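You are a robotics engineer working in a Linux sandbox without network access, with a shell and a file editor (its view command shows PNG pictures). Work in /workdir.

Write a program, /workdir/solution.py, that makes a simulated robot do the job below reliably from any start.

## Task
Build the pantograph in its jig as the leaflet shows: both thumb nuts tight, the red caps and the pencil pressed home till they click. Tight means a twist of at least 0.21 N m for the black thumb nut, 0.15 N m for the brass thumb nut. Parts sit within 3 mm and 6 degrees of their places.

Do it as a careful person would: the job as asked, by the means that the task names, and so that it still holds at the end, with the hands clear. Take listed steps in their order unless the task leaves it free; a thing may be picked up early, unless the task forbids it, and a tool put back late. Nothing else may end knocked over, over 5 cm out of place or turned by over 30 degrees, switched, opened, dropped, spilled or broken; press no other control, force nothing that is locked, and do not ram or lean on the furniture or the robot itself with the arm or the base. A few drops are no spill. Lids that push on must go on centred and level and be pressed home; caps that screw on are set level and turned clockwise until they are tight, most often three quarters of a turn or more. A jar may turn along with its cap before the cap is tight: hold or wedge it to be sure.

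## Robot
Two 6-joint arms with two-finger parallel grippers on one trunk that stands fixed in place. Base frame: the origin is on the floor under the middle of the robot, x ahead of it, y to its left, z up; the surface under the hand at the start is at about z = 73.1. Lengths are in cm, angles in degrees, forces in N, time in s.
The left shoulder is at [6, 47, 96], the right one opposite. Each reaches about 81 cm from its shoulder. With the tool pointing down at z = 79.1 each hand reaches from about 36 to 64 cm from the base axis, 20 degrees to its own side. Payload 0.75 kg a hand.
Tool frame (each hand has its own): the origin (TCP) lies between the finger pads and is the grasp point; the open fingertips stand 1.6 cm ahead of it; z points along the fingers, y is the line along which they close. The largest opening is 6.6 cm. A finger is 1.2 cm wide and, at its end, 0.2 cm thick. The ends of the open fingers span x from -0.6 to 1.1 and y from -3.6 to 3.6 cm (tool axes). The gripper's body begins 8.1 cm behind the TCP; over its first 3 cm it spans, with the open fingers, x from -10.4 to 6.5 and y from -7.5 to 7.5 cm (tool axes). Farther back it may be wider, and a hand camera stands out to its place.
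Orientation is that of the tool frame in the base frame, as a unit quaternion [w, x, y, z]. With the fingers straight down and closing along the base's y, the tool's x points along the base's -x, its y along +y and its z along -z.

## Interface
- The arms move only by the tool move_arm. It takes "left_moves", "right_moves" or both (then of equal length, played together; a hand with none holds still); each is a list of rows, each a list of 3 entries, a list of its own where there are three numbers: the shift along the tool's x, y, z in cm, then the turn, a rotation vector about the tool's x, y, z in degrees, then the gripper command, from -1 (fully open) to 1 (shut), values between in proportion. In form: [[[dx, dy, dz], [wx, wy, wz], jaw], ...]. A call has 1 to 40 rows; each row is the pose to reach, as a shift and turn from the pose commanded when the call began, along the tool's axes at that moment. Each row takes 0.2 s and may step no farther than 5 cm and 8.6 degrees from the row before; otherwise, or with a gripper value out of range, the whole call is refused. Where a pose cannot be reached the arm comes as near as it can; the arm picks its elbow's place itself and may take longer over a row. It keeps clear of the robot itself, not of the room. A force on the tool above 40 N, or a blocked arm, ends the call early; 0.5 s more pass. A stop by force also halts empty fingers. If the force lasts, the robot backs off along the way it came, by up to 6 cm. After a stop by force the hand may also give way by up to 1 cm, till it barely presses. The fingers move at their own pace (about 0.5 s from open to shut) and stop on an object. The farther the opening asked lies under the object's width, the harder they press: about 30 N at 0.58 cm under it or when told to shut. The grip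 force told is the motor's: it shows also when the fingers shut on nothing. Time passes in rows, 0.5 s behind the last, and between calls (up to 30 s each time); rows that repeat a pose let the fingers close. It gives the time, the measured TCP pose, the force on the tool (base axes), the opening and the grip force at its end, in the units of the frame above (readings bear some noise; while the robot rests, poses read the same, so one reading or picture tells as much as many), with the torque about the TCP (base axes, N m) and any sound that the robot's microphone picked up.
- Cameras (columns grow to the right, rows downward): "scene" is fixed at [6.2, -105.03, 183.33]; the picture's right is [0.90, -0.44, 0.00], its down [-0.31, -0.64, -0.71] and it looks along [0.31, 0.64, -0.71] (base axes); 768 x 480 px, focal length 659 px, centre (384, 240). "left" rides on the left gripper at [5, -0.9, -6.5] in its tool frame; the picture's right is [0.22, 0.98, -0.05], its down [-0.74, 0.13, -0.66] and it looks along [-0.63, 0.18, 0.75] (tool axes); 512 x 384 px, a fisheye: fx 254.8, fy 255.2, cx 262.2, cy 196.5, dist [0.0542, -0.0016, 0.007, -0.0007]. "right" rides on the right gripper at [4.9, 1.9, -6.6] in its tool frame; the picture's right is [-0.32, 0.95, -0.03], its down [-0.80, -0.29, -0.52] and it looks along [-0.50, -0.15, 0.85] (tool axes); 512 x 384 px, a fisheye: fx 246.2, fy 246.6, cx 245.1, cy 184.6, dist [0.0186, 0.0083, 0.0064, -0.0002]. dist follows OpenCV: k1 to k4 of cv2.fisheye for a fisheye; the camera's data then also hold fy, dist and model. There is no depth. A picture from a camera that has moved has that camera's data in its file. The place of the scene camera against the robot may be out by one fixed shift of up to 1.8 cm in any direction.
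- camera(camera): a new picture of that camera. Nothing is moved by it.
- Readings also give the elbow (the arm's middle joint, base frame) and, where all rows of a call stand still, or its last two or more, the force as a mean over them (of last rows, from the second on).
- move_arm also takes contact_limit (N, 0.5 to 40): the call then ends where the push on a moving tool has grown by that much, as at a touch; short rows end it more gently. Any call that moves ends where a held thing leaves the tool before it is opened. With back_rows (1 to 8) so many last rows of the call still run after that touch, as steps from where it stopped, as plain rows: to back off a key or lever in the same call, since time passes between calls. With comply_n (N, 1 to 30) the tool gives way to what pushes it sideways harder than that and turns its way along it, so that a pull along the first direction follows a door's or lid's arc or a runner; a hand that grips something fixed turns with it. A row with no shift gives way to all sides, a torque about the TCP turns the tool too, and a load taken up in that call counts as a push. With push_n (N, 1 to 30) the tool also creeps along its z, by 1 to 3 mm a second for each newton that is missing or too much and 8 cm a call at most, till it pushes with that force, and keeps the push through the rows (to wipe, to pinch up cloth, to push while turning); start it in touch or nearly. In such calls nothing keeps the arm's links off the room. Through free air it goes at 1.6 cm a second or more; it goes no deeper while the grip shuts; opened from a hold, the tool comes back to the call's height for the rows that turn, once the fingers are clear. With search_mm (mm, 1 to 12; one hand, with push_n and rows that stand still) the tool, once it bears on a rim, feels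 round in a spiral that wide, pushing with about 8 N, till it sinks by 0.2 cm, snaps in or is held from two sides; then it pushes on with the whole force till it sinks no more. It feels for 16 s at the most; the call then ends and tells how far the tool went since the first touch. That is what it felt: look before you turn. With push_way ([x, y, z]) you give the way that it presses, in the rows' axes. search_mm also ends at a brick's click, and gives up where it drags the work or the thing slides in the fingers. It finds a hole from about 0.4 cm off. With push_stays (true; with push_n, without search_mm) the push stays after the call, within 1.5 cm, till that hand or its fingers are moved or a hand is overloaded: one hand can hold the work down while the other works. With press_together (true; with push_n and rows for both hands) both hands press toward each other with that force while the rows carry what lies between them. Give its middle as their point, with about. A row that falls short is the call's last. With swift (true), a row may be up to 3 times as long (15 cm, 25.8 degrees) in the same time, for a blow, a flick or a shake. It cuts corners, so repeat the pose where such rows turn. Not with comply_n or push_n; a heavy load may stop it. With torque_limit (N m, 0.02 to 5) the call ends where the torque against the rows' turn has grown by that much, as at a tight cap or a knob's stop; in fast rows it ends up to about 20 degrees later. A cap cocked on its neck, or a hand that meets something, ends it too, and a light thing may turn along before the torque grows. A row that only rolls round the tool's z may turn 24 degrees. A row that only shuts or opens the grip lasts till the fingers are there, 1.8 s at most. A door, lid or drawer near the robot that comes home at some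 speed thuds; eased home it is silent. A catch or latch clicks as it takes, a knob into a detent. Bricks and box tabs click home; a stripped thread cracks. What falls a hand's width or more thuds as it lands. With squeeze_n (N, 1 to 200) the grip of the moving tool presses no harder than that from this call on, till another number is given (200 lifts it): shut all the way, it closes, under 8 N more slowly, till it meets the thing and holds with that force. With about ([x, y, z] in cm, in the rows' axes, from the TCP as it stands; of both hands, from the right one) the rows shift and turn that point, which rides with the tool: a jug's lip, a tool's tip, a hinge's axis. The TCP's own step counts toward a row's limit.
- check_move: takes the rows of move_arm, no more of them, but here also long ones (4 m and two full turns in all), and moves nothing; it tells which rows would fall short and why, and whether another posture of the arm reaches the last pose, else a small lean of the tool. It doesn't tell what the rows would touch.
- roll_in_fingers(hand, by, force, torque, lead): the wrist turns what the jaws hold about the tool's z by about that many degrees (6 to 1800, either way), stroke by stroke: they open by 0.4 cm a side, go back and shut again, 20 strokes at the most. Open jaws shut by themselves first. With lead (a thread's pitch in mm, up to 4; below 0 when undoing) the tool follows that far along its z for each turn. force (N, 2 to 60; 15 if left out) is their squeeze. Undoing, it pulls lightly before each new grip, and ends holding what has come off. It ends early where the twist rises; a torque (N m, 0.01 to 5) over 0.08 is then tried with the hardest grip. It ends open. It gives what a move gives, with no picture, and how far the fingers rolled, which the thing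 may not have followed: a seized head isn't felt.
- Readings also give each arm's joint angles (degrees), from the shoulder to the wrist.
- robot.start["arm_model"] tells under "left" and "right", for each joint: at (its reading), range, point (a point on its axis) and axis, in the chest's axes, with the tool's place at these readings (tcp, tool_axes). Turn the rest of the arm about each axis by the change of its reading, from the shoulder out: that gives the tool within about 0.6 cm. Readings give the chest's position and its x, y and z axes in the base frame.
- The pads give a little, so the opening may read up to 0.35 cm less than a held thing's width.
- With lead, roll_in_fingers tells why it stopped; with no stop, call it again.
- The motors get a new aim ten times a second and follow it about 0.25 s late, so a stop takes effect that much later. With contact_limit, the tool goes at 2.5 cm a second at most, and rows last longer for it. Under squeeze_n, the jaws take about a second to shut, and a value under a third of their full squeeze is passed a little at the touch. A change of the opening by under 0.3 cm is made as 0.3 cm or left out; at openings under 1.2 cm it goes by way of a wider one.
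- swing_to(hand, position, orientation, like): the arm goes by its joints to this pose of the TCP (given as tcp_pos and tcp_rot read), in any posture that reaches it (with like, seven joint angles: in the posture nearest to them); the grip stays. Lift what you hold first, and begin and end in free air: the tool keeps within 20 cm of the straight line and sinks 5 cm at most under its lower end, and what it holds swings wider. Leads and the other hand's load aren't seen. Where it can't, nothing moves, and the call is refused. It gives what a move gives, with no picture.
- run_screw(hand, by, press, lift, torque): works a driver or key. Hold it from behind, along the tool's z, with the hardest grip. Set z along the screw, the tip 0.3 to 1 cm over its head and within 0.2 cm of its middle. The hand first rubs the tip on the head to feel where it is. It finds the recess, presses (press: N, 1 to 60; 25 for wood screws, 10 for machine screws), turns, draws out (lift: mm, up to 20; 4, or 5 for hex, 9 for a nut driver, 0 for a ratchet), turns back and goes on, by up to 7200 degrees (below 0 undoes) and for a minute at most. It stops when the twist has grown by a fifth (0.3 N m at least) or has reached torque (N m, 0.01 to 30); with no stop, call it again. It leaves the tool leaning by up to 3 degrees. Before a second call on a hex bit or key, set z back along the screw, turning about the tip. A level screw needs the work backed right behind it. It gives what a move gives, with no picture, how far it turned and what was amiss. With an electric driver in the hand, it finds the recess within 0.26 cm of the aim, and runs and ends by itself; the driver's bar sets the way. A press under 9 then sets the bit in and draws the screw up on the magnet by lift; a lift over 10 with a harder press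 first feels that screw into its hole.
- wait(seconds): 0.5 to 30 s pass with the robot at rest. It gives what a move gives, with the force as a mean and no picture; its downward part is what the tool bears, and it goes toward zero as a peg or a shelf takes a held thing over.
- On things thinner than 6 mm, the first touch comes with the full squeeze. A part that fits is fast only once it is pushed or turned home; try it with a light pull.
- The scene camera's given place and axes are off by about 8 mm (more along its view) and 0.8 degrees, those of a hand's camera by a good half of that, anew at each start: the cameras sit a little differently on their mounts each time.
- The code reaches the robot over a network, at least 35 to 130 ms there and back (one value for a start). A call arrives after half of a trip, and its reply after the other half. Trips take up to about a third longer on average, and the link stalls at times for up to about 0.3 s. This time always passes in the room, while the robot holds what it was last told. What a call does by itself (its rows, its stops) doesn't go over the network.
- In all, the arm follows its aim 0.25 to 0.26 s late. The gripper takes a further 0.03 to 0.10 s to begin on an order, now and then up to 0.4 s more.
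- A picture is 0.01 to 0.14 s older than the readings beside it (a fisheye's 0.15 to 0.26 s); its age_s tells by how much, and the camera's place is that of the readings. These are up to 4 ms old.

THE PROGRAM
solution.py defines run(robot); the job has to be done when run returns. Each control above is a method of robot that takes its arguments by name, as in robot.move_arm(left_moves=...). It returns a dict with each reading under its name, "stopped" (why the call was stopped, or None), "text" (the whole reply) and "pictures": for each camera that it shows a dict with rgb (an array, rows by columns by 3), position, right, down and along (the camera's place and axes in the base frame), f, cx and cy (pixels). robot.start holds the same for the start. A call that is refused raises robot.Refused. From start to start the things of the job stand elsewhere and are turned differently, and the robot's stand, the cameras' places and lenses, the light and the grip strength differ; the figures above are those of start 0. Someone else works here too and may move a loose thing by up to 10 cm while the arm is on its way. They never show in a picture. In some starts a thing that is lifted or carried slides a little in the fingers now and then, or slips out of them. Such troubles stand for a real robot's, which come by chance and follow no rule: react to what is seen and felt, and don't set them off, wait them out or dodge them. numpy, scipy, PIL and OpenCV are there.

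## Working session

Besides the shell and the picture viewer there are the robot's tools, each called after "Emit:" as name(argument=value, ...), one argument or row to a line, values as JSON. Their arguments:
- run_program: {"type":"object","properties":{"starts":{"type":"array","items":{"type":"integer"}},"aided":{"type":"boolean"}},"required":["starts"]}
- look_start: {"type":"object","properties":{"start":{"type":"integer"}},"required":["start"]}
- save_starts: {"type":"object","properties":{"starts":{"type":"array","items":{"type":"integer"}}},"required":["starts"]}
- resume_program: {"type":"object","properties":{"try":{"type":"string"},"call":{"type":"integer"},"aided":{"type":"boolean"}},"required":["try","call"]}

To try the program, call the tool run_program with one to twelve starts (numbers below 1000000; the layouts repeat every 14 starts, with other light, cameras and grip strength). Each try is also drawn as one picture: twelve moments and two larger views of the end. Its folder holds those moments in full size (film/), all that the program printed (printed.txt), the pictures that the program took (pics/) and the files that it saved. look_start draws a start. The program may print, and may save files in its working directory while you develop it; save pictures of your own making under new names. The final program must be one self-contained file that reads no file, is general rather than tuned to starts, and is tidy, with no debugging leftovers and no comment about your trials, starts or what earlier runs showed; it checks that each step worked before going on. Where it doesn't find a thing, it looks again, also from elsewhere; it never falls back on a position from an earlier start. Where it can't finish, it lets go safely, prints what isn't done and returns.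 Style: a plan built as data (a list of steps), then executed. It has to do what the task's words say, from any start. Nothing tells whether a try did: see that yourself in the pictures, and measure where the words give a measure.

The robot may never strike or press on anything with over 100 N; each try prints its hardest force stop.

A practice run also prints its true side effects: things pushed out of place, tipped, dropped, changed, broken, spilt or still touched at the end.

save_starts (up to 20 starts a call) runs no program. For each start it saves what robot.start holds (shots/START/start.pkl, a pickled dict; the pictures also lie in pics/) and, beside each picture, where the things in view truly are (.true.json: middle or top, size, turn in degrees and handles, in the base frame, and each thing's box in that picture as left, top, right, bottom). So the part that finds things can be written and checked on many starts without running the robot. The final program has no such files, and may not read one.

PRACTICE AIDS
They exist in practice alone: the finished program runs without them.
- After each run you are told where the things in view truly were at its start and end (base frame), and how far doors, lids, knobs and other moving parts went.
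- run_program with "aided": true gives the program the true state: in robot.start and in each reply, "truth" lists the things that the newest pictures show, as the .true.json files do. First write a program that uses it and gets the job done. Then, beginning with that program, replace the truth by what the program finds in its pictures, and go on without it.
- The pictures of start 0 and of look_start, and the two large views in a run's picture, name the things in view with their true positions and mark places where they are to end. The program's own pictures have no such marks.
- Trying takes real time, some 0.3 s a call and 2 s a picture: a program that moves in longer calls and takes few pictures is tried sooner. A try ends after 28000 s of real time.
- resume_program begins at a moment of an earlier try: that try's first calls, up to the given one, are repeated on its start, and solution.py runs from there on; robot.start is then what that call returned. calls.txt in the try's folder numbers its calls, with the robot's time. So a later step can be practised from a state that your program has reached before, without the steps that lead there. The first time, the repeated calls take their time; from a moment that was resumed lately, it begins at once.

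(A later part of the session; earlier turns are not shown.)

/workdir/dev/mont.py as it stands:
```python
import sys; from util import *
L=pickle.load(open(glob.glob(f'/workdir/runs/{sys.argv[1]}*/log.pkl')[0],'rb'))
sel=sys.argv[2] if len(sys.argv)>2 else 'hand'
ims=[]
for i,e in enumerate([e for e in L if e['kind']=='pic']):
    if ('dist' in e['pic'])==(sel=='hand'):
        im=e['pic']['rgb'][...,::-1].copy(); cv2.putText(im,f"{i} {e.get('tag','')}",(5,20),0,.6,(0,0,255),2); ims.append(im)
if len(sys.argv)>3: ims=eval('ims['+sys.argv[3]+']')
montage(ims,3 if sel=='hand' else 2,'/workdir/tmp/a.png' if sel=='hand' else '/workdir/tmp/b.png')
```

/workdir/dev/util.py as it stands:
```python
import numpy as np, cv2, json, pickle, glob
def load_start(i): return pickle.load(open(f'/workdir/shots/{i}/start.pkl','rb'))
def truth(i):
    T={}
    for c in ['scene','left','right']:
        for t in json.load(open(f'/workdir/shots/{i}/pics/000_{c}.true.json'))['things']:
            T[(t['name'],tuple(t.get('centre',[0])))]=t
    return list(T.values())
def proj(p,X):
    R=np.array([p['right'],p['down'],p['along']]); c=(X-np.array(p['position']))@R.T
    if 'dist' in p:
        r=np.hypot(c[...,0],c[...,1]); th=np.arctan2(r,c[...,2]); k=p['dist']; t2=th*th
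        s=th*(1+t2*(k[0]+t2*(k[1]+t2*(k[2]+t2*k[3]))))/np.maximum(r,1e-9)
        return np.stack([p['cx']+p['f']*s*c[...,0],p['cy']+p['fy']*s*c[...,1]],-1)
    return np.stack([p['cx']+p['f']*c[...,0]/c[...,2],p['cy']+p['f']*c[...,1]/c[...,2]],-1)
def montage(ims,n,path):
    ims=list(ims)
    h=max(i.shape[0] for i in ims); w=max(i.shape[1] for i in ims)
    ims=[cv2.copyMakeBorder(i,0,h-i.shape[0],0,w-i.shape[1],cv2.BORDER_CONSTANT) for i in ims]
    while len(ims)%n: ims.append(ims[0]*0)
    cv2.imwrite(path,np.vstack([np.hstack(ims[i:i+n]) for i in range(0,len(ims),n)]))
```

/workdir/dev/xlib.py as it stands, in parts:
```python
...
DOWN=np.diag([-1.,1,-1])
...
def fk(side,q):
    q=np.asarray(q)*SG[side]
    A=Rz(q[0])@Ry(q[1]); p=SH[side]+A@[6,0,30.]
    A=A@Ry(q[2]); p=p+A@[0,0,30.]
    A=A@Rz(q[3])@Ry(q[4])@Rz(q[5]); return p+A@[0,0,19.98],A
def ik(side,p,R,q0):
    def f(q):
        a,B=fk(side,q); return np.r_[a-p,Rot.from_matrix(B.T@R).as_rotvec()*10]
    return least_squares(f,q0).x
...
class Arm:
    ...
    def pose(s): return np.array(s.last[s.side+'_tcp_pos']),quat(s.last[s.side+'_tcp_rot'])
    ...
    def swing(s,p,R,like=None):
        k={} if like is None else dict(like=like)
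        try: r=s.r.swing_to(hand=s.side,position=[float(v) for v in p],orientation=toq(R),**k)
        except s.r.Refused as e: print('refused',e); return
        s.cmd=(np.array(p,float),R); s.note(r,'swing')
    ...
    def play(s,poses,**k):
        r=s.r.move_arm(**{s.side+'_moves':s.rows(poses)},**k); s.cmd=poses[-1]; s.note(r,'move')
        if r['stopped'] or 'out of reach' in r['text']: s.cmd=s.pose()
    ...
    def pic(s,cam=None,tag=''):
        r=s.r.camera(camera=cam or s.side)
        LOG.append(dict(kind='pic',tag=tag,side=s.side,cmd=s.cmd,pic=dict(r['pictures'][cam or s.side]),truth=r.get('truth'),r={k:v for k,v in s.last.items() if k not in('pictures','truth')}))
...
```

```bash
cd /workdir; d=$(ls -d runs/* | tail -1); echo $d; head -c 6500 $d/printed.txt; cd dev; python3 mont.py $(basename $d); python3 mont.py $(basename $d) scene
```

```text
runs/006_start0
swing left 2.4 None p [34.95 29.89 94.01] err [-0.05 -0.11 -0.99] [ 1.03  1.6  -0.11] F [7.3, -4.7, 0.8] q [ 30.6   1.5 111.7   0.   68.7  30.5] w 6.59 []
swing right 3.9 None p [ 44.47 -30.36  87.64] err [-0.53 -0.36 -0.36] [-0.37  1.21 -0.01] F [-8.6, -4.1, 0.3] q [23.4 20.5 98.2  0.1 62.6 -0.3] w 6.59 []
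move right 5.5 None p [ 49.6  -19.47  82.36] err [-0.4  -0.47 -0.64] [-0.33  0.74 -0.17] F [-10.9, -6.4, 1.2] q [32.2 41.7 72.1  0.1 67.1 -0.1] w 0.0 []
move right 6.9 None p [ 49.96 -19.15  78.81] err [-0.04 -0.15 -0.19] [-0.1   0.33 -0.2 ] F [2.5, 1.9, 3.3] q [32.3 45.6 72.1  0.1 62.6 -0.1] w 0.0 []
     [-0.17  0.3  -0.1   0.1   0.11 -0.1 ] [ 0.13 -2.08 -1.76  0.02 -0.44  0.01]
move right 7.9 None p [ 49.97 -19.15  76.88] err [-0.03 -0.15 -0.12] [-0.06  0.22 -0.2 ] F [1.9, 1.6, 2.6] q [32.3 47.5 72.5  0.1 60.2 -0.2] w 0.0 []
     [-0.17  0.14  0.01  0.1   0.04 -0.2 ] [ 0.18 -1.66 -1.37  0.01 -0.33 -0.01]
move right 8.8 None p [ 49.95 -19.15  75.82] err [-0.05 -0.15 -0.18] [-0.1   0.33 -0.2 ] F [1.4, 2.2, 2.2] q [32.3 48.7 72.5  0.1 59.2 -0.2] w 0.0 []
     [-0.17  0.26 -0.02  0.1   0.16 -0.2 ] [ 0.6  -1.43 -1.21  0.16 -0.28 -0.02]
move right 9.6 None p [ 49.98 -19.13  75.8 ] err [-0.02 -0.13  0.8 ] [-0.06  0.22 -0.06] F [-5.1, -3.5, 17.0] q [32.3 48.7 72.5  0.2 59.  -0.2] w 0.0 []
     [-0.17 -0.86  0.02  0.2   1.04 -0.2 ] [-0.16 -7.07 -1.62 -0.01  1.78  0.04]
move right 10.5 None p [ 50.01 -19.12  75.8 ] err [ 0.01 -0.12  1.8 ] [ 0.11  0.03 -0.06] F [-12.9, -10.4, 30.1] q [32.3 48.7 72.5  0.2 58.9 -0.2] w 0.0 []
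     [-0.17 -2.01  0.12  0.2   1.98 -0.2 ] [ -1.   -11.54  -1.05  -0.31   4.12   0.02]
move right 12.0 None p [ 49.12 -19.56  80.97] err [-0.88 -0.56 -3.03] [-1.67  2.86 -0.06] F [-1.0, -0.7, -4.5] q [32.4 43.8 71.1  0.1 68.5 -0.1] w 0.0 []
move right 14.0 None p [56.49 -4.66 81.9 ] err [-0.51 -0.66 -1.1 ] [-1.15  1.5  -0.23] F [-10.2, -7.7, 2.2] q [40.  48.1 72.1 -0.1 16.7  0.2] w 0.0 []
move right 15.4 None p [56.52 -4.49 77.93] err [-0.48 -0.49 -1.07] [-1.14  1.16 -0.31] F [-8.8, -8.9, 3.5] q [40.1 52.9 71.4 -0.9 12.4  1. ] w 0.0 []
     [-0.04  0.42  0.78 -0.9   0.5   1.  ] [-0.77  0.14  2.76 -0.01  1.52  0.03]
move right 16.4 None p [56.48 -4.49 75.95] err [-0.52 -0.49 -1.05] [-1.02  1.16 -0.24] F [-8.0, -7.1, 4.2] q [40.2 55.3 70.8 -0.8 10.5  0.9] w 0.0 []
     [ 0.06  0.37  0.75 -0.8   0.48  0.9 ] [-0.18 -0.45  2.03  0.04  1.16  0.04]
move right 17.4 None p [56.54 -4.43 75.28] err [-0.46 -0.43 -0.72] [-0.99  1.06 -0.25] F [-9.5, -8.9, 6.3] q [40.2 56.3 70.4 -1.1  9.7  1.1] w 0.0 []
     [ 0.06  0.1   0.74 -1.1   0.56  1.1 ] [-0.47 -1.25  2.05  0.04  1.23  0.06]
move right 18.2 None p [56.82 -4.18 75.26] err [-0.18 -0.18  0.26] [-0.39  0.35 -0.12] F [-11.0, -12.0, 11.3] q [40.2 56.9 69.7 -1.   8.9  1. ] w 0.0 []
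     [ 0.06 -0.61  0.51 -1.    0.6   1.  ] [-1.42 -3.9   1.14 -0.02  0.98  0.04]
move right 19.4 stopped in row 1 (right hand): the force on the tool passed its limit at 40 N (the readings are from after the stop); the commanded pose is now the measured one p [57.24 -4.4  75.27] err [ 0.24 -0.4   1.27] [-0.05 -0.02 -0.31] F [-0.4, -1.0, 2.6] q [39.7 57.2 69.4  0.1  8.5 -0.2] w 0.0 ['stops so far: 1, the hardest at 40 N', 'stopped in row 1 (right hand): the force on the tool passed its limit at 40 N (the readings are from after the stop); the commanded pose is now the measured one']
     [-0.03  0.18 -0.2  -0.15  0.11  0.15] [-0.33 -1.45 -0.6  -0.07 -0.15 -0.05]
move right 20.8 None p [56.83 -3.99 82.29] err [-0.17  0.01 -1.71] [-0.61  0.93  0.04] F [10.8, 8.3, -5.3] q [40.3 48.9 70.2 -1.1 17.1  1.4] w 0.0 ['stops so far: 1, the hardest at 40 N']
move right 22.4 None p [51.75  9.01 83.6 ] err [-0.25  0.01  0.6 ] [-0.01 -0.17 -0.2 ] F [-9.2, -11.6, 2.5] q [50.9 57.5 56.3 -2.7 11.3  2.8] w 0.0 ['stops so far: 1, the hardest at 40 N']
move right 23.8 None p [51.66  9.19 79.66] err [-0.34  0.19  0.66] [-0.29 -0.31  0.46] F [-8.8, -12.7, 3.0] q [51.  62.2 54.9 -1.4  8.   1. ] w 0.0 ['stops so far: 1, the hardest at 40 N']
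     [ 0.4  -0.85  0.58 -1.4   0.36  1.  ] [-0.89  0.56  2.78 -0.    1.48  0.03]
move right 24.8 None p [51.65  9.29 77.6 ] err [-0.35  0.29  0.6 ] [-0.2  -0.27  0.51] F [-9.2, -12.1, 4.0] q [51.  65.  53.2 -1.2  6.8  0.9] w 0.0 ['stops so far: 1, the hardest at 40 N']
     [ 0.4  -0.66  0.09 -1.2   0.57  0.9 ] [-0.39  0.08  2.37  0.02  1.27  0.03]
move right 25.7 None p [51.67  9.24 76.65] err [-0.33  0.24  0.65] [-0.29 -0.31  0.46] F [-9.6, -12.7, 4.5] q [51.  66.2 52.8 -1.3  6.   0.9] w 0.0 ['stops so far: 1, the hardest at 40 N']
     [ 0.4  -0.84  0.45 -1.3   0.38  0.9 ] [-0.39  0.05  2.45 -0.    1.32  0.01]
move right 26.5 None p [51.74  9.28 75.64] err [-0.26  0.28  0.64] [-0.29 -0.31  0.46] F [-8.8, -12.6, 4.6] q [51.  67.8 51.6 -1.5  5.7  1.1] w 0.0 ['stops so far: 1, the hardest at 40 N']
     [ 0.4  -0.66  0.12 -1.5   0.64  1.1 ] [-0.82 -0.01  2.26 -0.06  1.21 -0.04]
move right 27.4 None p [51.7   9.31 74.64] err [-0.3   0.31  0.64] [-0.33 -0.22  0.48] F [-10.3, -14.0, 7.0] q [51.  69.2 50.7 -1.7  5.2  1.3] w 0.0 ['stops so far: 1, the hardest at 40 N']
     [ 0.4  -0.74  0.2  -1.7   0.63  1.3 ] [-0.57 -1.05  1.94  0.01  1.17  0.02]
move right 28.2 None p [51.75  9.46 74.77] err [-0.25  0.46  1.77] [ 0.16 -0.55  0.39] F [-14.1, -19.7, 14.5] q [51.  69.4 50.5 -2.   4.7  1.6] w 0.0 ['right hand out of reach, approached as far as the arm can: row 1 (row 1: joint 2 at its end (1 is at the shoulder); short by 0.3 cm and 0.0 degrees)', 'stops so far: 1, the hardest at 40 N']
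     [-0.04  0.14 -0.06  0.77 -0.01 -0.93] [-0.85 -4.36  1.21  0.04  1.37  0.04]
move right 29.2 None p [51.72  9.5  74.81] err [-0.03  0.04  0.04] [ 0.25 -0.05  0.12] F [-15.4, -20.9, 15.6] q [51.1 69.3 50.6 -2.   4.4  1.7] w 0.0 ['right hand out of reach, approached as far as the arm can: row 1 (row 1: joint 2 at its end (1 is at the shoulder); short by 0.0 cm and 0.0 degrees)', 'stops so far: 1, the hardest at 40 N']
move right 30.8 None p [51.81  8.47 80.08] err [-0.19 -0.53 -3.92] [-1.63  1.16 -0.17] F [10.1, 12.7, -6.3] q [50.4 60.8 56.1  1.8  9.5 -2.5] w 0.0 ['stops so far: 1, the hardest at 40 N']
swing right 31.7 None p [51.56  8.18 81.53] err [-0.44 -0.82 -4.47] [-2.64  2.16 -0.27] F [3.4, 3.7, -4.5] q [50.5 58.6 56.3 -0.4 13.6  0.4] w 0.0 ['stops so far: 1, the hardest at 40 N']
62 every row is in reach
66 every row is in reach
68 every row is in reach
69 every row is in reach
70 every row is in reach
71 right hand would fall short: row 1 (row 1: join
```

View /workdir/tmp/a.png

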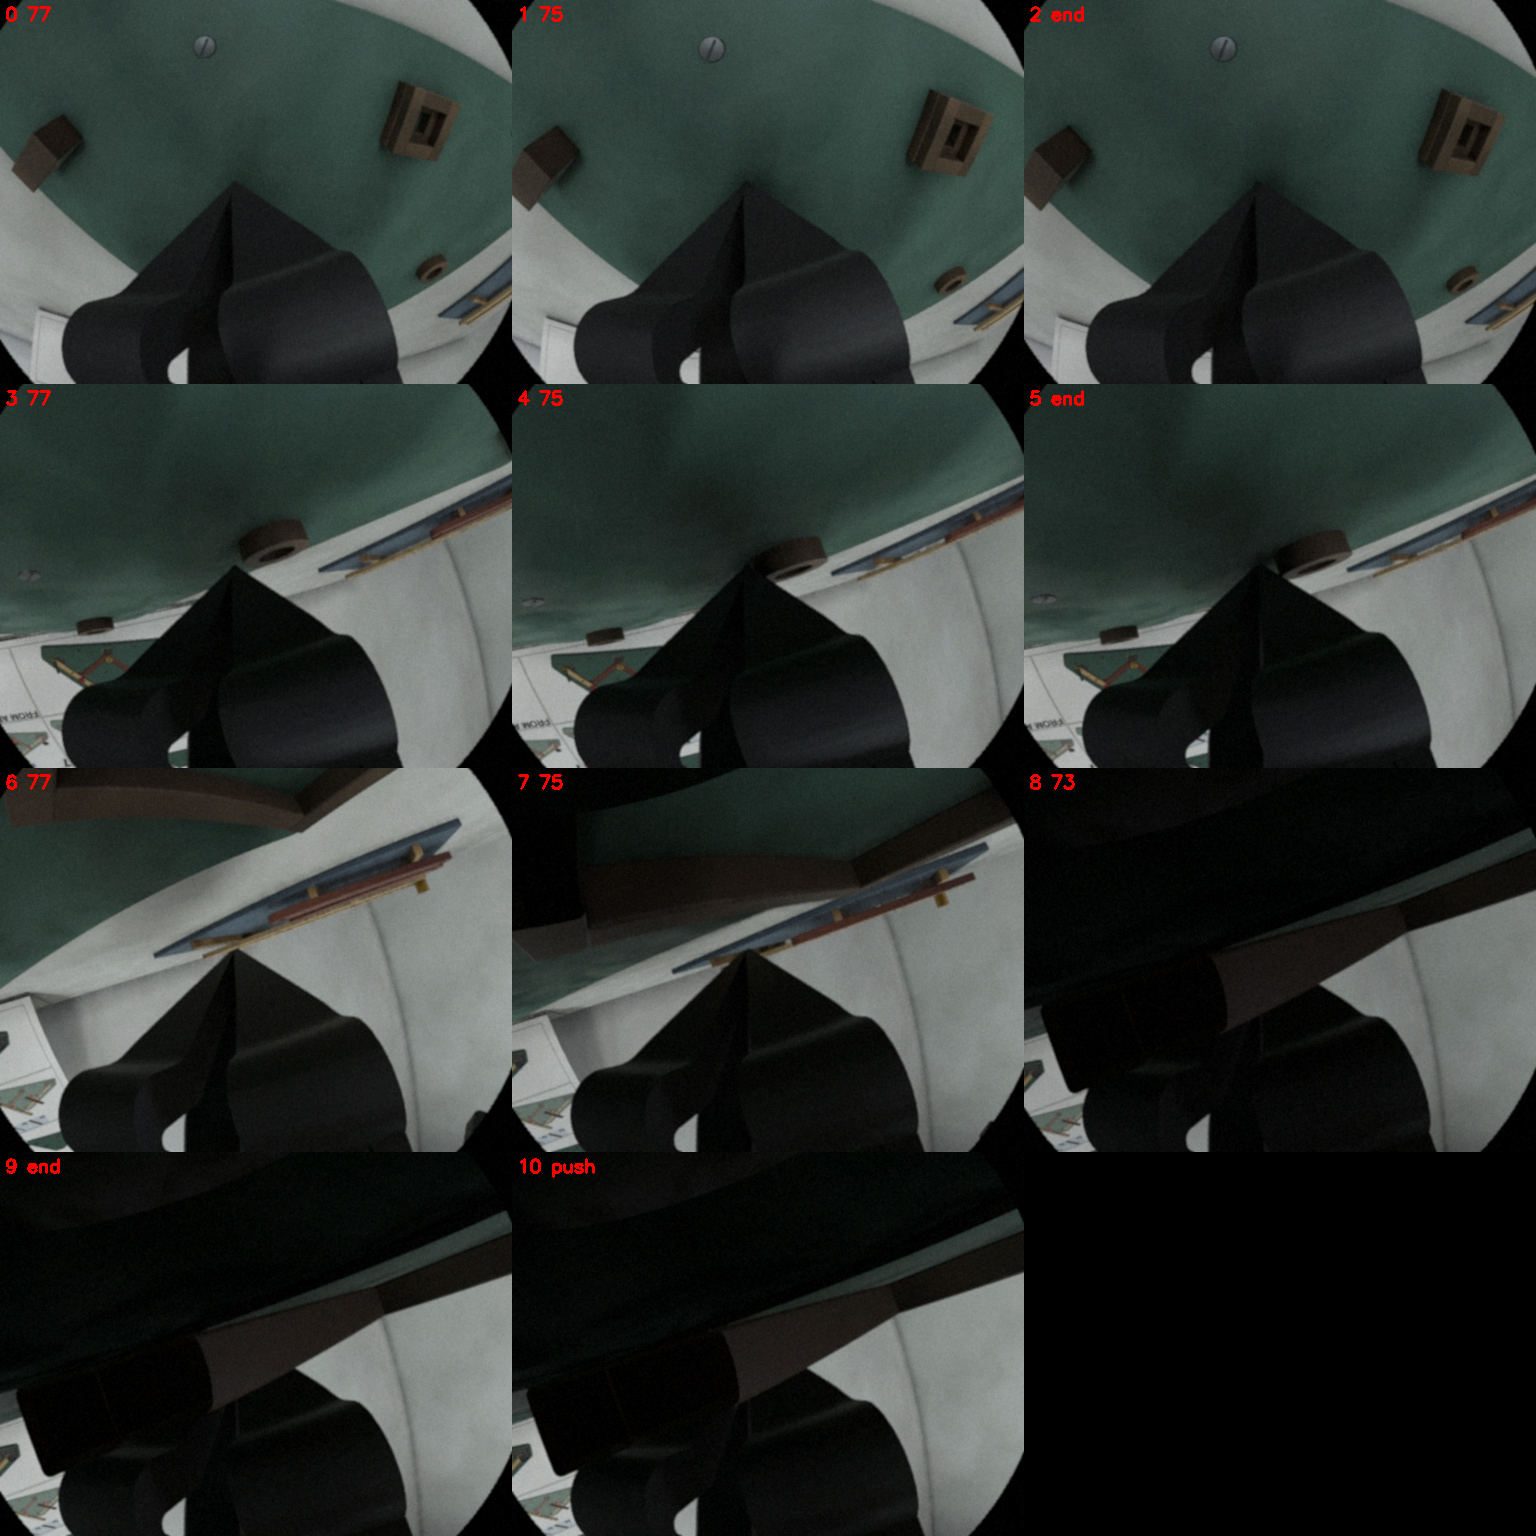

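```bash
cd /workdir; python3 -c "
import cv2,numpy as np
a=cv2.imread('shots/4/pics/000_scene.png')[40:270,130:340]
b=cv2.imread('shots/8/pics/000_scene.png')[130:360,290:500]
c=cv2.imread('shots/22/pics/000_scene.png')
cv2.imwrite('tmp/b.png',cv2.resize((np.clip((np.hstack([a,b])/255.)**.6,0,1)*255).astype(np.uint8),None,fx=3.5,fy=3.5,interpolation=cv2.INTER_CUBIC))
"
```

```text
(no output)
```

View /workdir/tmp/b.png

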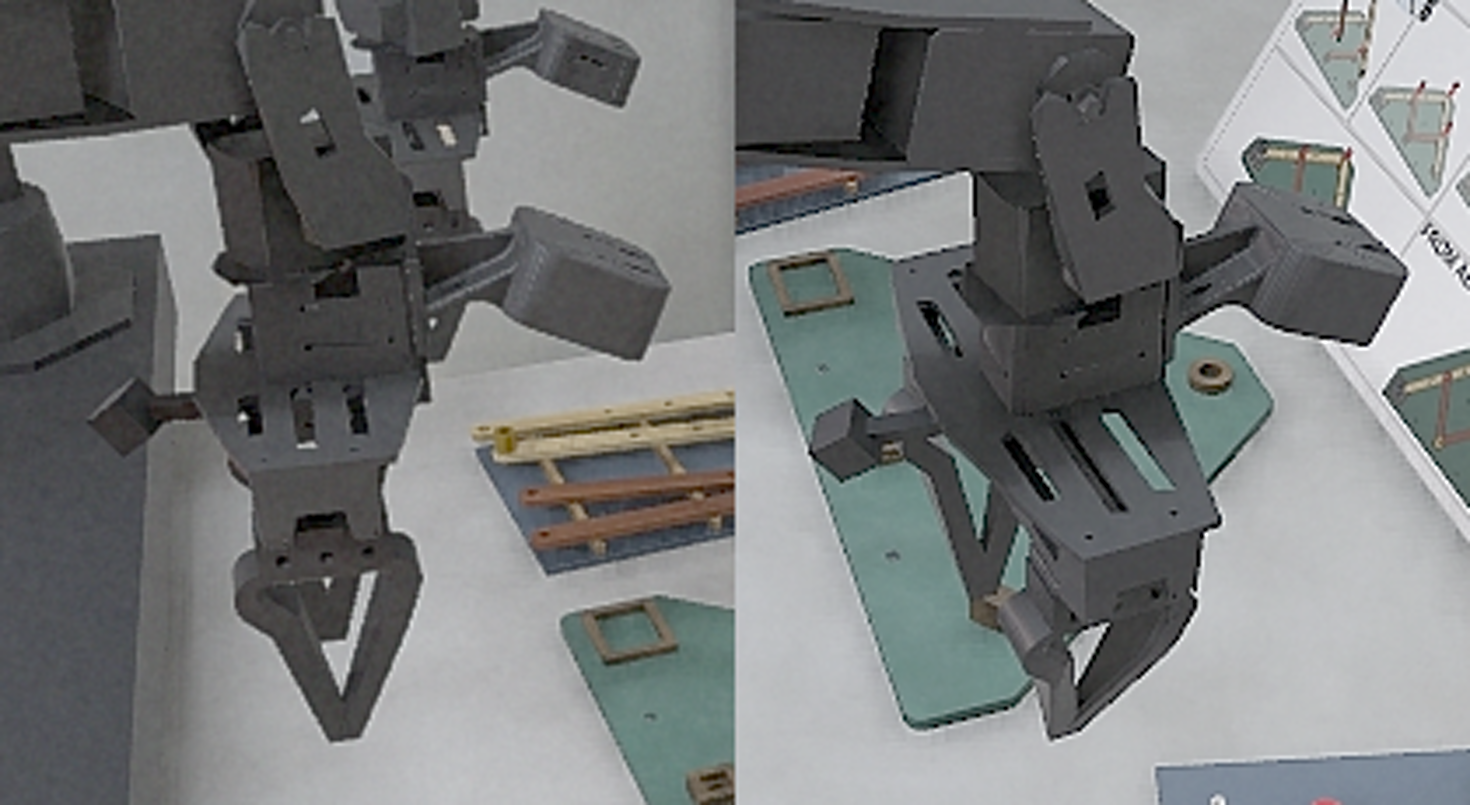

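```bash
cd /workdir
cat > dev/x4.py <<'EOF'
def main(robot):
    L=Arm(robot,'left'); R=Arm(robot,'right')
    L.swing([35,30,95],DOWN)
    def sw(q):
        q=np.array(q,float); R.swing(*fk('right',q),like=np.insert(q,2,0).tolist()); print('    ',R.q()-q)
    for q in ([30,0,80,0,60,0],[30,0,50,0,20,0],[30,-10,30,0,-10,0],[-55,-10,30,0,-10,0],[-145,-10,30,0,-10,0],[-145,-35,3,0,-20,0],[-145,-65,3,0,-30,0],[-145,-88,3,0,-40,0]):
        sw(q)
    R.pic(); R.pic('scene')
    q=np.array([-145,-88,3,0,-40,0.])
    for j,d in [(1,-1)]*3+[(0,1),(0,-1),(4,-1),(4,-1),(4,1),(4,1),(2,1),(2,1),(2,1),(2,-1),(2,-1),(2,-1),(2,-.8),(1,1),(1,1),(1,1),(1,1),(1,1),(1,1),(3,5),(3,5)]:
        q[j]+=d; R.play([fk('right',q)]); print('    ',q,R.q()-q)
    for j,d in [(1,-1)]*8+[(0,.3)]*3:
        q[j]+=d; sw(q)
    R.pic(); R.pic('scene')
EOF
cat dev/xlib.py dev/x4.py > solution.py; cd dev; python3 -c "
from util import *
for i in range(34):
    d=load_start(i); o=[]
    for c in('left','right'):
        g=cv2.cvtColor(d['pictures'][c]['rgb'],cv2.COLOR_RGB2GRAY).astype(float)[100:380,60:450]
        gx=np.hypot(cv2.Sobel(g,-1,1,0,ksize=1),cv2.Sobel(g,-1,0,1,ksize=1)); rng=cv2.dilate(g,np.ones((9,9)))-cv2.erode(g,np.ones((9,9)))
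        m=(rng>80)&(gx>=cv2.dilate(gx,np.ones((3,3))))
        o+=[round(np.median(gx[m]/rng[m]),2), np.percentile(d['pictures'][c]['rgb'].reshape(-1,3),85,axis=0), round(np.median(abs(g-cv2.blur(g,(3,3)))),2)]
    print(i,*o)
import collections
S=collections.defaultdict(list)
for i in range(14):
    T=truth(i); s=[t for t in T if t['name']=='anchor bar'][0]['size'][0]/30; z=[t for t in T if t['name']=='parts board'][0]['foot_top_z'][0]
    for t in T: S[t['name']+str(t['centre'][1]>0)].append(np.r_[t['size'],np.array(t['foot_top_z'])-z]/s)
for k in S: print(k,np.round(np.mean(S[k],0),3),np.round(np.std(S[k],0),3))
"
```

```text
0 0.7 [157. 169. 144.] 1.22 0.63 [152. 154. 152.] 1.11
1 0.74 [135. 153. 163.] 1.56 0.7 [155. 165. 158.] 0.67
2 0.7 [168. 176. 167.] 1.22 0.8 [132. 149. 124.] 1.11
3 0.67 [171. 169. 163.] 1.33 0.72 [159. 163. 165.] 0.56
4 0.66 [136. 147. 143.] 0.44 0.76 [151. 146. 148.] 0.89
5 0.68 [175. 192. 190.] 0.78 0.71 [197. 198. 199.] 1.0
6 0.71 [188. 193. 168.] 0.67 0.49 [196. 186. 184.] 1.44
7 0.79 [142. 149. 132.] 0.78 0.73 [134. 139. 142.] 0.67
8 0.65 [144. 153. 160.] 1.56 0.76 [153. 157. 151.] 1.11
9 0.61 [147. 167. 164.] 1.56 0.68 [176. 190. 185.] 1.11
10 0.73 [167. 179. 155.] 0.89 0.82 [171. 179. 157.] 0.67
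11 0.78 [171. 165. 165.] 0.67 0.61 [184. 195. 174.] 0.89
12 0.77 [145. 153. 142.] 0.89 0.74 [135. 133. 120.] 0.67
13 0.67 [150. 154. 141.] 1.11 0.84 [126. 129. 116.] 0.44
14 0.72 [118. 136. 130.] 1.33 0.64 [166. 178. 166.] 1.11
15 0.64 [176. 196. 205.] 0.89 0.68 [173. 168. 170.] 0.67
16 0.72 [155. 161. 150.] 1.56 0.72 [165. 153. 146.] 0.44
17 0.61 [147. 149. 137.] 0.44 0.73 [163. 178. 171.] 0.44
18 0.79 [126. 146. 129.] 0.67 0.77 [144. 160. 169.] 0.78
19 0.68 [144. 154. 141.] 1.33 0.59 [234. 254. 231.] 1.0
20 0.71 [163. 163. 143.] 1.56 0.73 [148. 157. 138.] 0.67
21 0.72 [130. 136. 138.] 1.11 0.62 [174. 188. 171.] 1.0
22 0.73 [127. 137. 134.] 0.78 0.81 [154. 161. 157.] 0.56
23 0.6 [212. 224. 205.] 0.67 0.75 [186. 189. 182.] 0.56
24 0.66 [171. 189. 166.] 0.67 0.73 [170. 176. 157.] 0.78
25 0.78 [202. 204. 204.] 0.67 0.85 [167. 181. 171.] 0.56
26 0.71 [164. 173. 166.] 0.78 0.77 [188. 181. 169.] 0.78
27 0.66 [151. 162. 136.] 0.78 0.71 [139. 146. 134.] 1.11
28 0.65 [168. 180. 159.] 0.67 0.59 [185. 180. 147.] 1.33
29 0.63 [164. 184. 167.] 0.89 0.71 [154. 163. 148.] 1.0
30 0.64 [155. 165. 146.] 1.33 0.86 [157. 167. 148.] 0.78
31 0.72 [138. 138. 137.] 1.33 0.75 [143. 164. 151.] 0.89
32 0.67 [192. 206. 215.] 1.22 0.73 [183. 204. 204.] 1.0
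33 0.8 [145. 142. 133.] 0.67 0.64 [130. 130. 124.] 0.44
anchor blockFalse [4.565 3.32  3.029 0.641 3.691] [0.035 0.028 0.026 0.035 0.027]
tracer pinFalse [1.456 1.456 3.509 0.699 4.201] [0.028 0.028 0.029 0.028 0.031]
pivot pinFalse [1.39  1.39  3.676 0.641 4.31 ] [0.03  0.03  0.03  0.035 0.039]
anchor barTrue [30.     1.951  0.613  1.459  2.093] [0.    0.031 0.028 0.114 0.121]
pencil barTrue [30.     1.951  2.067  1.459  3.535] [0.    0.031 0.035 0.114 0.123]
short barTrue [15.987  1.951  0.613  1.459  2.093] [0.04  0.031 0.028 0.114 0.121]
black thumb nutFalse [3.218 3.218 1.558 0.641 2.206] [0.027 0.027 0.03  0.035 0.04 ]
brass thumb nutFalse [2.504 2.504 1.558 0.641 2.206] [0.031 0.031 0.03  0.035 0.04 ]
pivot capFalse [1.601 1.601 1.456 0.641 2.104] [0.03  0.03  0.028 0.035 0.039]
green pencilFalse [1.296 1.296 8.772 1.115 9.894] [0.031 0.031 0.029 0.054 0.038]
parts boardFalse [17.653 22.831  5.204  0.     5.238] [0.032 0.029 0.031 0.    0.034]
parts boardTrue [18.62  31.411  1.417  0.     1.417] [0.499 1.005 0.108 0.    0.108]
```

Emit:
run_program(
  starts=[5],
  aided=true,
)

```text
start 5: the program crashed; ended at 14 s after 12 calls; force stops 0; side effects: none; picture: runs/007_start5/film.png
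truly, at the start (base frame, cm): anchor block middle [63.4, -32.1, 74.6], turned 23.0 degrees; tracer pin middle [57.6, -41.7, 74.9], turned 0.0 degrees; pivot pin middle [46.9, -28.0, 74.9], turned -27.0 degrees; pivot pin middle [48.9, -34.7, 74.9], turned 133.0 degrees; pivot pin middle [48.4, -40.5, 74.9], turned -147.0 degrees; anchor bar middle [46.7, 41.0, 74.2], turned 21.0 degrees; pencil bar middle [46.4, 36.6, 74.9], turned -160.0 degrees; short bar middle [42.2, 28.9, 74.2], turned -160.0 degrees; short bar middle [43.3, 23.6, 74.2], turned -149.0 degrees; black thumb nut middle [63.5, -38.7, 73.9], turned -85.0 degrees; brass thumb nut middle [56.6, -38.3, 73.9], turned 110.0 degrees; pivot cap middle [51.4, -27.9, 73.8], turned 17.0 degrees; pivot cap middle [52.8, -33.6, 73.8], turned -42.0 degrees; pivot cap middle [52.9, -42.0, 73.8], turned 163.0 degrees; green pencil middle [64.2, -42.1, 77.8], turned 177.0 degrees; parts board middle [56.0, -35.6, 75.0], turned -93.0 degrees
truly, at the end (base frame, cm): anchor block middle [63.4, -32.1, 74.6], turned 23.0 degrees; tracer pin middle [57.6, -41.7, 74.9], turned 0.0 degrees; pivot pin middle [46.9, -28.0, 74.9], turned -27.0 degrees; pivot pin middle [48.9, -34.7, 74.9], turned 133.0 degrees; pivot pin middle [48.4, -40.5, 74.9], turned -147.0 degrees; anchor bar middle [46.7, 41.0, 74.2], turned 21.0 degrees; pencil bar middle [46.4, 36.6, 74.9], turned -160.0 degrees; short bar middle [42.2, 28.9, 74.2], turned -160.0 degrees; short bar middle [43.3, 23.6, 74.2], turned -149.0 degrees; black thumb nut middle [63.5, -38.7, 73.9], turned -85.0 degrees; brass thumb nut middle [56.6, -38.3, 73.9], turned 110.0 degrees; pivot cap middle [51.4, -27.9, 73.8], turned 17.0 degrees; pivot cap middle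 [52.8, -33.6, 73.8], turned -42.0 degrees; pivot cap middle [52.9, -42.0, 73.8], turned 163.0 degrees; green pencil middle [64.2, -42.1, 77.8], turned 177.0 degrees; parts board middle [49.1, 33.5, 73.2], turned -76.0 degrees
swing left 1.8 None p [34.93 29.94 93.99] err [-0.07 -0.06 -1.01] [0.92 1.72 0.11] F [6.8, -4.1, -0.7] q [ 30.5   1.5 111.8   0.1  68.7  30.5] w 6.61 []
swing right 3.0 None p [ 48.21 -22.71 113.41] err [ 0.31  0.1  -2.49] [-1.6   3.19 -0.54] F [0.7, 0.2, -3.4] q [30.   2.1 80.8 -0.3 60.6  0.7] w 6.61 []
     [ 0.   2.1  0.8 -0.3  0.6  0.7]
swing right 4.6 None p [ 49.24 -22.01 149.75] err [ 1.88  1.11 -2.37] [-1.72  2.78 -0.02] F [0.2, 0.1, -3.3] q [30.   1.9 50.7  0.1 20.7 -0.2] w 6.61 []
     [ 0.   1.9  0.7  0.1  0.7 -0.2]
swing right 6.0 None p [ 19.93 -38.98 174.06] err [ 1.43  0.81 -0.39] [-1.07  1.48 -0.26] F [-0.9, -1.1, -6.7] q [29.8 -9.2 30.5 -0.8 -9.4  0.5] w 6.61 []
     [-0.2  0.8  0.5 -0.8  0.6  0.5]
swing right 8.4 None p [ 14.99 -59.74 174.2 ] err [ 0.71 -0.92 -0.25] [0.76 0.72 0.34] F [3.0, -3.1, 14.9] q [-54.9  -9.1  29.9  -0.7  -9.8   0.8] w 6.61 []
     [ 0.1  0.9 -0.1 -0.7  0.2  0.8]
swing right 11.0 None p [ -6.74 -56.05 174.2 ] err [-0.92 -0.77 -0.25] [ 0.56 -0.78  0.2 ] F [1.4, 0.3, -7.9] q [-144.5   -9.2   30.1    0.4   -9.8   -0.8] w 6.61 []
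     [ 0.5  0.8  0.1  0.4  0.2 -0.8]
swing right 12.5 None p [ 42.26 -21.74 161.6 ] err [ 0.27  0.06 -0.16] [-0.14  0.17 -0.14] F [1.6, -0.4, 4.4] q [-145.2  -43.2   19.2    0.1  -28.2   -0.2] w 6.61 []
     [-0.2 -8.2 16.2  0.1 -8.2 -0.2]
swing right 13.7 None p [ 64.45  -6.15 127.03] err [ 0.2   0.06 -0.47] [-0.05  0.28 -0.18] F [2.0, 0.5, 2.7] q [-145.   -65.1    2.5   -0.4  -29.6    0.5] w 6.61 []
     [ 0.  -0.1 -0.5 -0.4  0.4  0.5]
refused it found no way there; nothing moved
     [ 0.  22.9 -0.5 -0.4 10.4  0.5]
Traceback (most recent call last):
  File "solution.py", line 57, in run
    try: main(robot)
         ~~~~^^^^^^^
  File "solution.py", line 77, in main
    q[j]+=d; R.play([fk('right',q)]); print('    ',q,R.q()-q)
             ~~~~~~^^^^^^^^^^^^^^^^^
  File "solution.py", line 45, in play
    r=s.r.move_arm(**{s.side+'_moves':s.rows(poses)},**k); s.cmd=poses[-1]; s.note(r,'move')
Refused: row 1 steps farther than a row can; nothing moved
```

```bash
cd /workdir; d=$(ls -d runs/* | tail -1); echo $d; head -c 7500 $d/printed.txt | sed 's/right//; s/None//; s/ w 6.*\[\]//'; cd dev; python3 mont.py $(basename $d); python3 mont.py $(basename $d) scene
```

```text
runs/007_start5
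swing left 1.8  p [34.93 29.94 93.99] err [-0.07 -0.06 -1.01] [0.92 1.72 0.11] F [6.8, -4.1, -0.7] q [ 30.5   1.5 111.8   0.1  68.7  30.5]
swing  3.0  p [ 48.21 -22.71 113.41] err [ 0.31  0.1  -2.49] [-1.6   3.19 -0.54] F [0.7, 0.2, -3.4] q [30.   2.1 80.8 -0.3 60.6  0.7]
     [ 0.   2.1  0.8 -0.3  0.6  0.7]
swing  4.6  p [ 49.24 -22.01 149.75] err [ 1.88  1.11 -2.37] [-1.72  2.78 -0.02] F [0.2, 0.1, -3.3] q [30.   1.9 50.7  0.1 20.7 -0.2]
     [ 0.   1.9  0.7  0.1  0.7 -0.2]
swing  6.0  p [ 19.93 -38.98 174.06] err [ 1.43  0.81 -0.39] [-1.07  1.48 -0.26] F [-0.9, -1.1, -6.7] q [29.8 -9.2 30.5 -0.8 -9.4  0.5]
     [-0.2  0.8  0.5 -0.8  0.6  0.5]
swing  8.4  p [ 14.99 -59.74 174.2 ] err [ 0.71 -0.92 -0.25] [0.76 0.72 0.34] F [3.0, -3.1, 14.9] q [-54.9  -9.1  29.9  -0.7  -9.8   0.8]
     [ 0.1  0.9 -0.1 -0.7  0.2  0.8]
swing  11.0  p [ -6.74 -56.05 174.2 ] err [-0.92 -0.77 -0.25] [ 0.56 -0.78  0.2 ] F [1.4, 0.3, -7.9] q [-144.5   -9.2   30.1    0.4   -9.8   -0.8]
     [ 0.5  0.8  0.1  0.4  0.2 -0.8]
swing  12.5  p [ 42.26 -21.74 161.6 ] err [ 0.27  0.06 -0.16] [-0.14  0.17 -0.14] F [1.6, -0.4, 4.4] q [-145.2  -43.2   19.2    0.1  -28.2   -0.2]
     [-0.2 -8.2 16.2  0.1 -8.2 -0.2]
swing  13.7  p [ 64.45  -6.15 127.03] err [ 0.2   0.06 -0.47] [-0.05  0.28 -0.18] F [2.0, 0.5, 2.7] q [-145.   -65.1    2.5   -0.4  -29.6    0.5]
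     [ 0.  -0.1 -0.5 -0.4  0.4  0.5]
refused it found no way there; nothing moved
     [ 0.  22.9 -0.5 -0.4 10.4  0.5]
Traceback (most recent call last):
  File "solution.py", line 57, in run
    try: main(robot)
         ~~~~^^^^^^^
  File "solution.py", line 77, in main
    q[j]+=d; R.play([fk('',q)]); print('    ',q,R.q()-q)
             ~~~~~~^^^^^^^^^^^^^^^^^
  File "solution.py", line 45, in play
    r=s.r.move_arm(**{s.side+'_moves':s.rows(poses)},**k); s.cmd=poses[-1]; s.note(r,'move')
Refused: row 1 steps farther than a row can; nothing moved
```

```bash
cd /workdir; cat > dev/x4.py <<'EOF'
def main(robot):
    L=Arm(robot,'left'); R=Arm(robot,'right')
    L.swing([35,30,95],DOWN); R.verbose=False
    def show(w,q):
        r=R.last; extra=[l[:150] for l in r['text'].split('\n') if not l.startswith(('left_','right_','clock','chest')) and 'joints allow' not in l]
        print(w,np.array(q),R.q()-q,R.pose()[0],R.pose()[0]-fk('right',q)[0],r['right_force'],extra)
    def sw(q):
        q=np.array(q,float); R.swing(*fk('right',q),like=np.insert(q,2,0).tolist()); show('sw',q); R.qc=q
    def jm(q):
        q=np.array(q,float); n=int(np.ceil(np.abs(q-R.qc).sum()/3.))+0
        P=[fk('right',R.qc+(q-R.qc)*t) for t in np.arange(1,n+1)/n]
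        for i in range(0,n,40): R.play(P[i:i+40])
        R.qc=q; show('jm',q)
    sw([30,0,80,0,60,0])
    for q in ([30,0,50,0,20,0],[30,0,30,0,-20,0],[-145,0,30,0,-20,0],[-145,-65,30,0,-30,0],[-145,-65,3,0,-30,0],[-145,-88,3,0,-40,0]):
        jm(q)
    R.pic(); R.pic('scene')
    q=np.array([-145,-88,3,0,-40,0.])
    for j,d in [(1,-1)]*3+[(0,1),(0,-1),(4,-1),(4,-1),(4,1),(4,1),(2,1),(2,1),(2,1),(2,-1),(2,-1),(2,-1),(2,-.8),(1,1),(1,1),(1,1),(1,1),(1,1),(1,1),(3,5),(3,5)]:
        q[j]+=d; jm(q)
    for j,d in [(1,-2)]*5+[(0,.3)]*2:
        q[j]+=d; sw(q)
    R.pic(); R.pic('scene')
EOF
cat dev/xlib.py dev/x4.py > solution.py
```

```text
(no output)
```

Emit:
run_program(
  starts=[5],
  aided=true,
)

```text
start 5: the program ran to its end; ended at 61 s after 44 calls; force stops 0; side effects: none; picture: runs/008_start5/film.png
truly, at the start (base frame, cm): anchor block middle [63.4, -32.1, 74.6], turned 23.0 degrees; tracer pin middle [57.6, -41.7, 74.9], turned 0.0 degrees; pivot pin middle [46.9, -28.0, 74.9], turned -27.0 degrees; pivot pin middle [48.9, -34.7, 74.9], turned 133.0 degrees; pivot pin middle [48.4, -40.5, 74.9], turned -147.0 degrees; anchor bar middle [46.7, 41.0, 74.2], turned 21.0 degrees; pencil bar middle [46.4, 36.6, 74.9], turned -160.0 degrees; short bar middle [42.2, 28.9, 74.2], turned -160.0 degrees; short bar middle [43.3, 23.6, 74.2], turned -149.0 degrees; black thumb nut middle [63.5, -38.7, 73.9], turned -85.0 degrees; brass thumb nut middle [56.6, -38.3, 73.9], turned 110.0 degrees; pivot cap middle [51.4, -27.9, 73.8], turned 17.0 degrees; pivot cap middle [52.8, -33.6, 73.8], turned -42.0 degrees; pivot cap middle [52.9, -42.0, 73.8], turned 163.0 degrees; green pencil middle [64.2, -42.1, 77.8], turned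 177.0 degrees; parts board middle [56.0, -35.6, 75.0], turned -93.0 degrees
truly, at the end (base frame, cm): anchor block middle [63.4, -32.1, 74.6], turned 23.0 degrees; tracer pin middle [57.6, -41.7, 74.9], turned 0.0 degrees; pivot pin middle [46.9, -28.0, 74.9], turned -27.0 degrees; pivot pin middle [48.9, -34.7, 74.9], turned 133.0 degrees; pivot pin middle [48.4, -40.5, 74.9], turned -147.0 degrees; anchor bar middle [46.7, 41.0, 74.2], turned 21.0 degrees; pencil bar middle [46.4, 36.6, 74.9], turned -160.0 degrees; short bar middle [42.2, 28.9, 74.2], turned -160.0 degrees; short bar middle [43.3, 23.6, 74.2], turned -149.0 degrees; black thumb nut middle [63.5, -38.7, 73.9], turned -85.0 degrees; brass thumb nut middle [56.6, -38.3, 73.9], turned 110.0 degrees; pivot cap middle [51.4, -27.9, 73.8], turned 17.0 degrees; pivot cap middle [52.8, -33.6, 73.8], turned -42.0 degrees; pivot cap middle [52.9, -42.0, 73.8], turned 163.0 degrees; green pencil middle [64.2, -42.1, 77.8], turned 177.0 degrees; leaflet middle [82.1, 7.0, 86.4], turned -86.0 degrees
.   -40.     0. ] [ 0.  -9.4 16.9 -0.3 -8.6  0.1] [68.23 -3.46 94.76] [ 0.03 -0.02 -1.44] [2.5, 1.1, -2.7] ['stops so far: 16']
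jm [-145.   -85.     2.2    0.   -40.     0. ] [ 0.  -9.4 16.9 -0.2 -8.6  0.1] [68.24 -3.44 96.13] [ 0.05  0.01 -1.4 ] [-11.8, -7.8, -6.2] ['stops so far: 16']
jm [-145.   -85.     2.2    5.   -40.     0. ] [ 0.  -9.4 18.5 -1.4 -9.4  1.1] [67.58 -2.66 97.26] [ 0.04 -0.12 -0.32] [5.1, 3.7, -0.9] ['stops so far: 16']
jm [-145.   -85.     2.2   10.   -40.     0. ] [ 0.  -9.3 17.9 -2.5 -9.   2.4] [67.01 -1.83 96.98] [ 0.12 -0.19 -0.74] [4.6, 2.4, -1.4] ['stops so far: 16']
refused it found no way there; nothing moved
sw [-145.   -87.     2.2   10.   -40.     0. ] [ 0.  -7.3 17.9 -2.5 -9.   2.4] [67.01 -1.83 96.98] [ 0.11 -0.2   1.91] [4.6, 2.4, -1.4] ['stops so far: 16']
refused it found no way there; nothing moved
sw [-145.   -89.     2.2   10.   -40.     0. ] [ 0.  -5.3 17.9 -2.5 -9.   2.4] [67.01 -1.83 96.98] [ 0.17 -0.15  4.56] [4.6, 2.4, -1.4] ['stops so far: 16']
sw [-145.   -91.     2.2   10.   -40.     0. ] [ 0.  -3.  16.6 -1.5 -8.5  1.9] [66.89 -1.6  96.55] [0.19 0.18 6.77] [8.1, 6.3, 3.6] ['stops so far: 17', "stopped (right hand): the arm was blocked (arm near the robot's body); the commanded pose is now the measured one"]
sw [-145.   -93.     2.2   10.   -40.     0. ] [ 0.  -1.  16.9 -1.5 -8.7  1.8] [66.85 -1.6  96.71] [0.37 0.33 9.57] [6.6, 5.7, 2.3] ['stops so far: 18', "stopped (right hand): the arm was blocked (arm near the robot's body); the commanded pose is now the measured one"]
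refused it found no way there; nothing moved
sw [-145.   -95.     2.2   10.   -40.     0. ] [ 0.   1.  16.9 -1.5 -8.7  1.8] [66.85 -1.6  96.71] [ 0.66  0.53 12.19] [6.6, 5.7, 2.3] ['stops so far: 18', "stopped (right hand): the arm was blocked (arm near the robot's body); the commanded pose is now the measured one"]
refused it found no way there; nothing moved
sw [-144.7  -95.     2.2   10.   -40.     0. ] [-0.3  1.  16.9 -1.5 -8.7  1.8] [66.85 -1.6  96.71] [ 0.89  0.22 12.19] [6.6, 5.7, 2.3] ['stops so far: 18', "stopped (right hand): the arm was blocked (arm near the robot's body); the commanded pose is now the measured one"]
refused it found no way there; nothing moved
sw [-144.4  -95.     2.2   10.   -40.     0. ] [-0.6  1.  16.9 -1.5 -8.7  1.8] [66.85 -1.6  96.71] [ 1.13 -0.1  12.19] [6.6, 5.7, 2.3] ['stops so far: 18', "stopped (right hand): the arm was blocked (arm near the robot's body); the commanded pose is now the measured one"]
```

```bash
cd /workdir; d=$(ls -d runs/* | tail -1); echo $d; head -c 3300 $d/printed.txt | tr -s ' '; cd dev; python3 mont.py $(basename $d); python3 mont.py $(basename $d) scene
```

```text
runs/008_start5
swing left 1.8 None p [34.89 29.92 94.01] err [-0.11 -0.08 -0.99] [0.92 1.83 0.11] F [6.8, -4.1, -0.7] q [ 30.5 1.5 111.9 0.1 68.7 30.5] w 6.61 []
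sw [30. 0. 80. 0. 60. 0.] [ 0. 2.1 0.8 -0.3 0.6 0.7] [ 48.22 -22.7 113.41] [ 0.32 0.11 -2.49] [1.2, 0.2, -3.5] []
jm [30. 0. 50. 0. 20. 0.] [ 0.1 1.6 1.4 0. 0. -0.1] [ 49.15 -22.01 149.71] [ 1.79 1.11 -2.41] [-0.2, 0.6, -4.4] []
jm [ 30. 0. 30. 0. -20. 0.] [ 0. 1.2 -1. 0.1 1.2 -0.5] [ 28.14 -34.22 171.41] [ 0.95 0.55 -0.25] [-3.9, -3.6, -10.6] []
jm [-145. 0. 30. 0. -20. 0.] [ 0.3 0.5 -0.2 -0.2 0.2 0.1] [-14.46 -61.52 171.45] [-0.42 -0.48 -0.21] [1.0, -0.7, -1.4] []
jm [-145. -65. 30. 0. -30. 0.] [ 0. -1.2 1.2 0.1 -0.8 0. ] [ 55.53 -12.26 146.28] [ 0.41 0.34 -0.85] [9.7, 6.8, 14.4] []
jm [-145. -65. 3. 0. -30. 0.] [ -0.1 -10.1 19. 0.4 -9.9 -0.3] [ 64.54 -6.1 126.39] [ 0.29 0.11 -1.11] [10.6, 6.5, 9.2] []
jm [-145. -88. 3. 0. -40. 0.] [ 0. -5.6 11.1 -0.4 -5.2 0.3] [68.48 -3.31 94.2 ] [0.2 0.08 0. ] [-1.4, -2.0, -0.1] ["right hand out of reach, approached as far as the arm can: row 11 (row 11: the arm would meet the robot's body; short by 2.0 cm and 2.0 degrees)"]
jm [-145. -89. 3. 0. -40. 0.] [ 0. -4.5 11.3 -0.1 -5.4 0.1] [68.4 -3.26 94.42] [0.16 0.16 1.55] [3.9, 2.3, 1.7] ['stops so far: 1', "stopped in row 1 (right hand): the arm was blocked (arm near the robot's body); the commanded pose is now the measured one"]
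jm [-145. -90. 3. 0. -40. 0.] [ 0. -4.2 12. 0. -5.9 0.1] [68.37 -3.3 93.87] [0.18 0.16 2.32] [3.7, 3.0, 1.5] ['stops so far: 2', "stopped in row 1 (right hand): the arm was blocked (arm near the robot's body); the commanded pose is now the measured one"]
jm [-145. -91. 3. 0. -40. 0.] [ 0. -3.4 12.6 -0.1 -6.3 0.1] [68.36 -3.31 93.93] [0.25 0.2 3.71] [5.3, 3.7, 1.9] ['stops so far: 3', "stopped in row 1 (right hand): the arm was blocked (arm near the robot's body); the commanded pose is now the measured one"]
jm [-144. -91. 3. 0. -40. 0.] [-1. -3.4 12.8 -0.1 -6.5 0.2] [68.34 -3.3 94.08] [ 1. -0.87 3.86] [5.4, 3.7, 1.6] ['stops so far: 4', "stopped in row 1 (right hand): the arm was blocked (arm near the robot's body); the commanded pose is now the measured one"]
jm [-145. -91. 3. 0. -40. 0.] [ 0. -3.4 11.5 -0.1 -5.8 0.1] [68.33 -3.31 93.23] [0.22 0.2 3.01] [3.6, 3.0, 0.1] ['stops so far: 5', "stopped in row 1 (right hand): the arm was blocked (arm near the robot's body); the commanded pose is now the measured one"]
jm [-145. -91. 3. 0. -41. 0.] [ 0. -3.5 13. -0.1 -5.6 0.2] [68.32 -3.31 94.02] [0.38 0.32 4.07] [5.6, 5.3, 3.6] ['stops so far: 6', "stopped in row 1 (right hand): the arm was blocked (arm near the robot's body); the commanded pose is now the measured one"]
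jm [-145. -91. 3. 0. -42. 0.] [ 0. -3.6 9.3 -0.1 -3.3 0.1] [68.18 -3.42 91.32] [0.43 0.34 1.64] [0.8, 0.7, -1.5] ['stops so far: 7', "stopped in row 1 (right hand): the arm was blocked (arm near the robot's body); the commanded pose is now the measured one"]
jm [-145. -91. 3. 0. -41. 0.] [ 0. -3.7 9.7 -0.1 -4.4 0.1] [68.2 -3.4 91.48] [0.26 0.23 1.53] [0.5, -0.5, 0.6] ['stops so far: 8', "stopped in row 1
```

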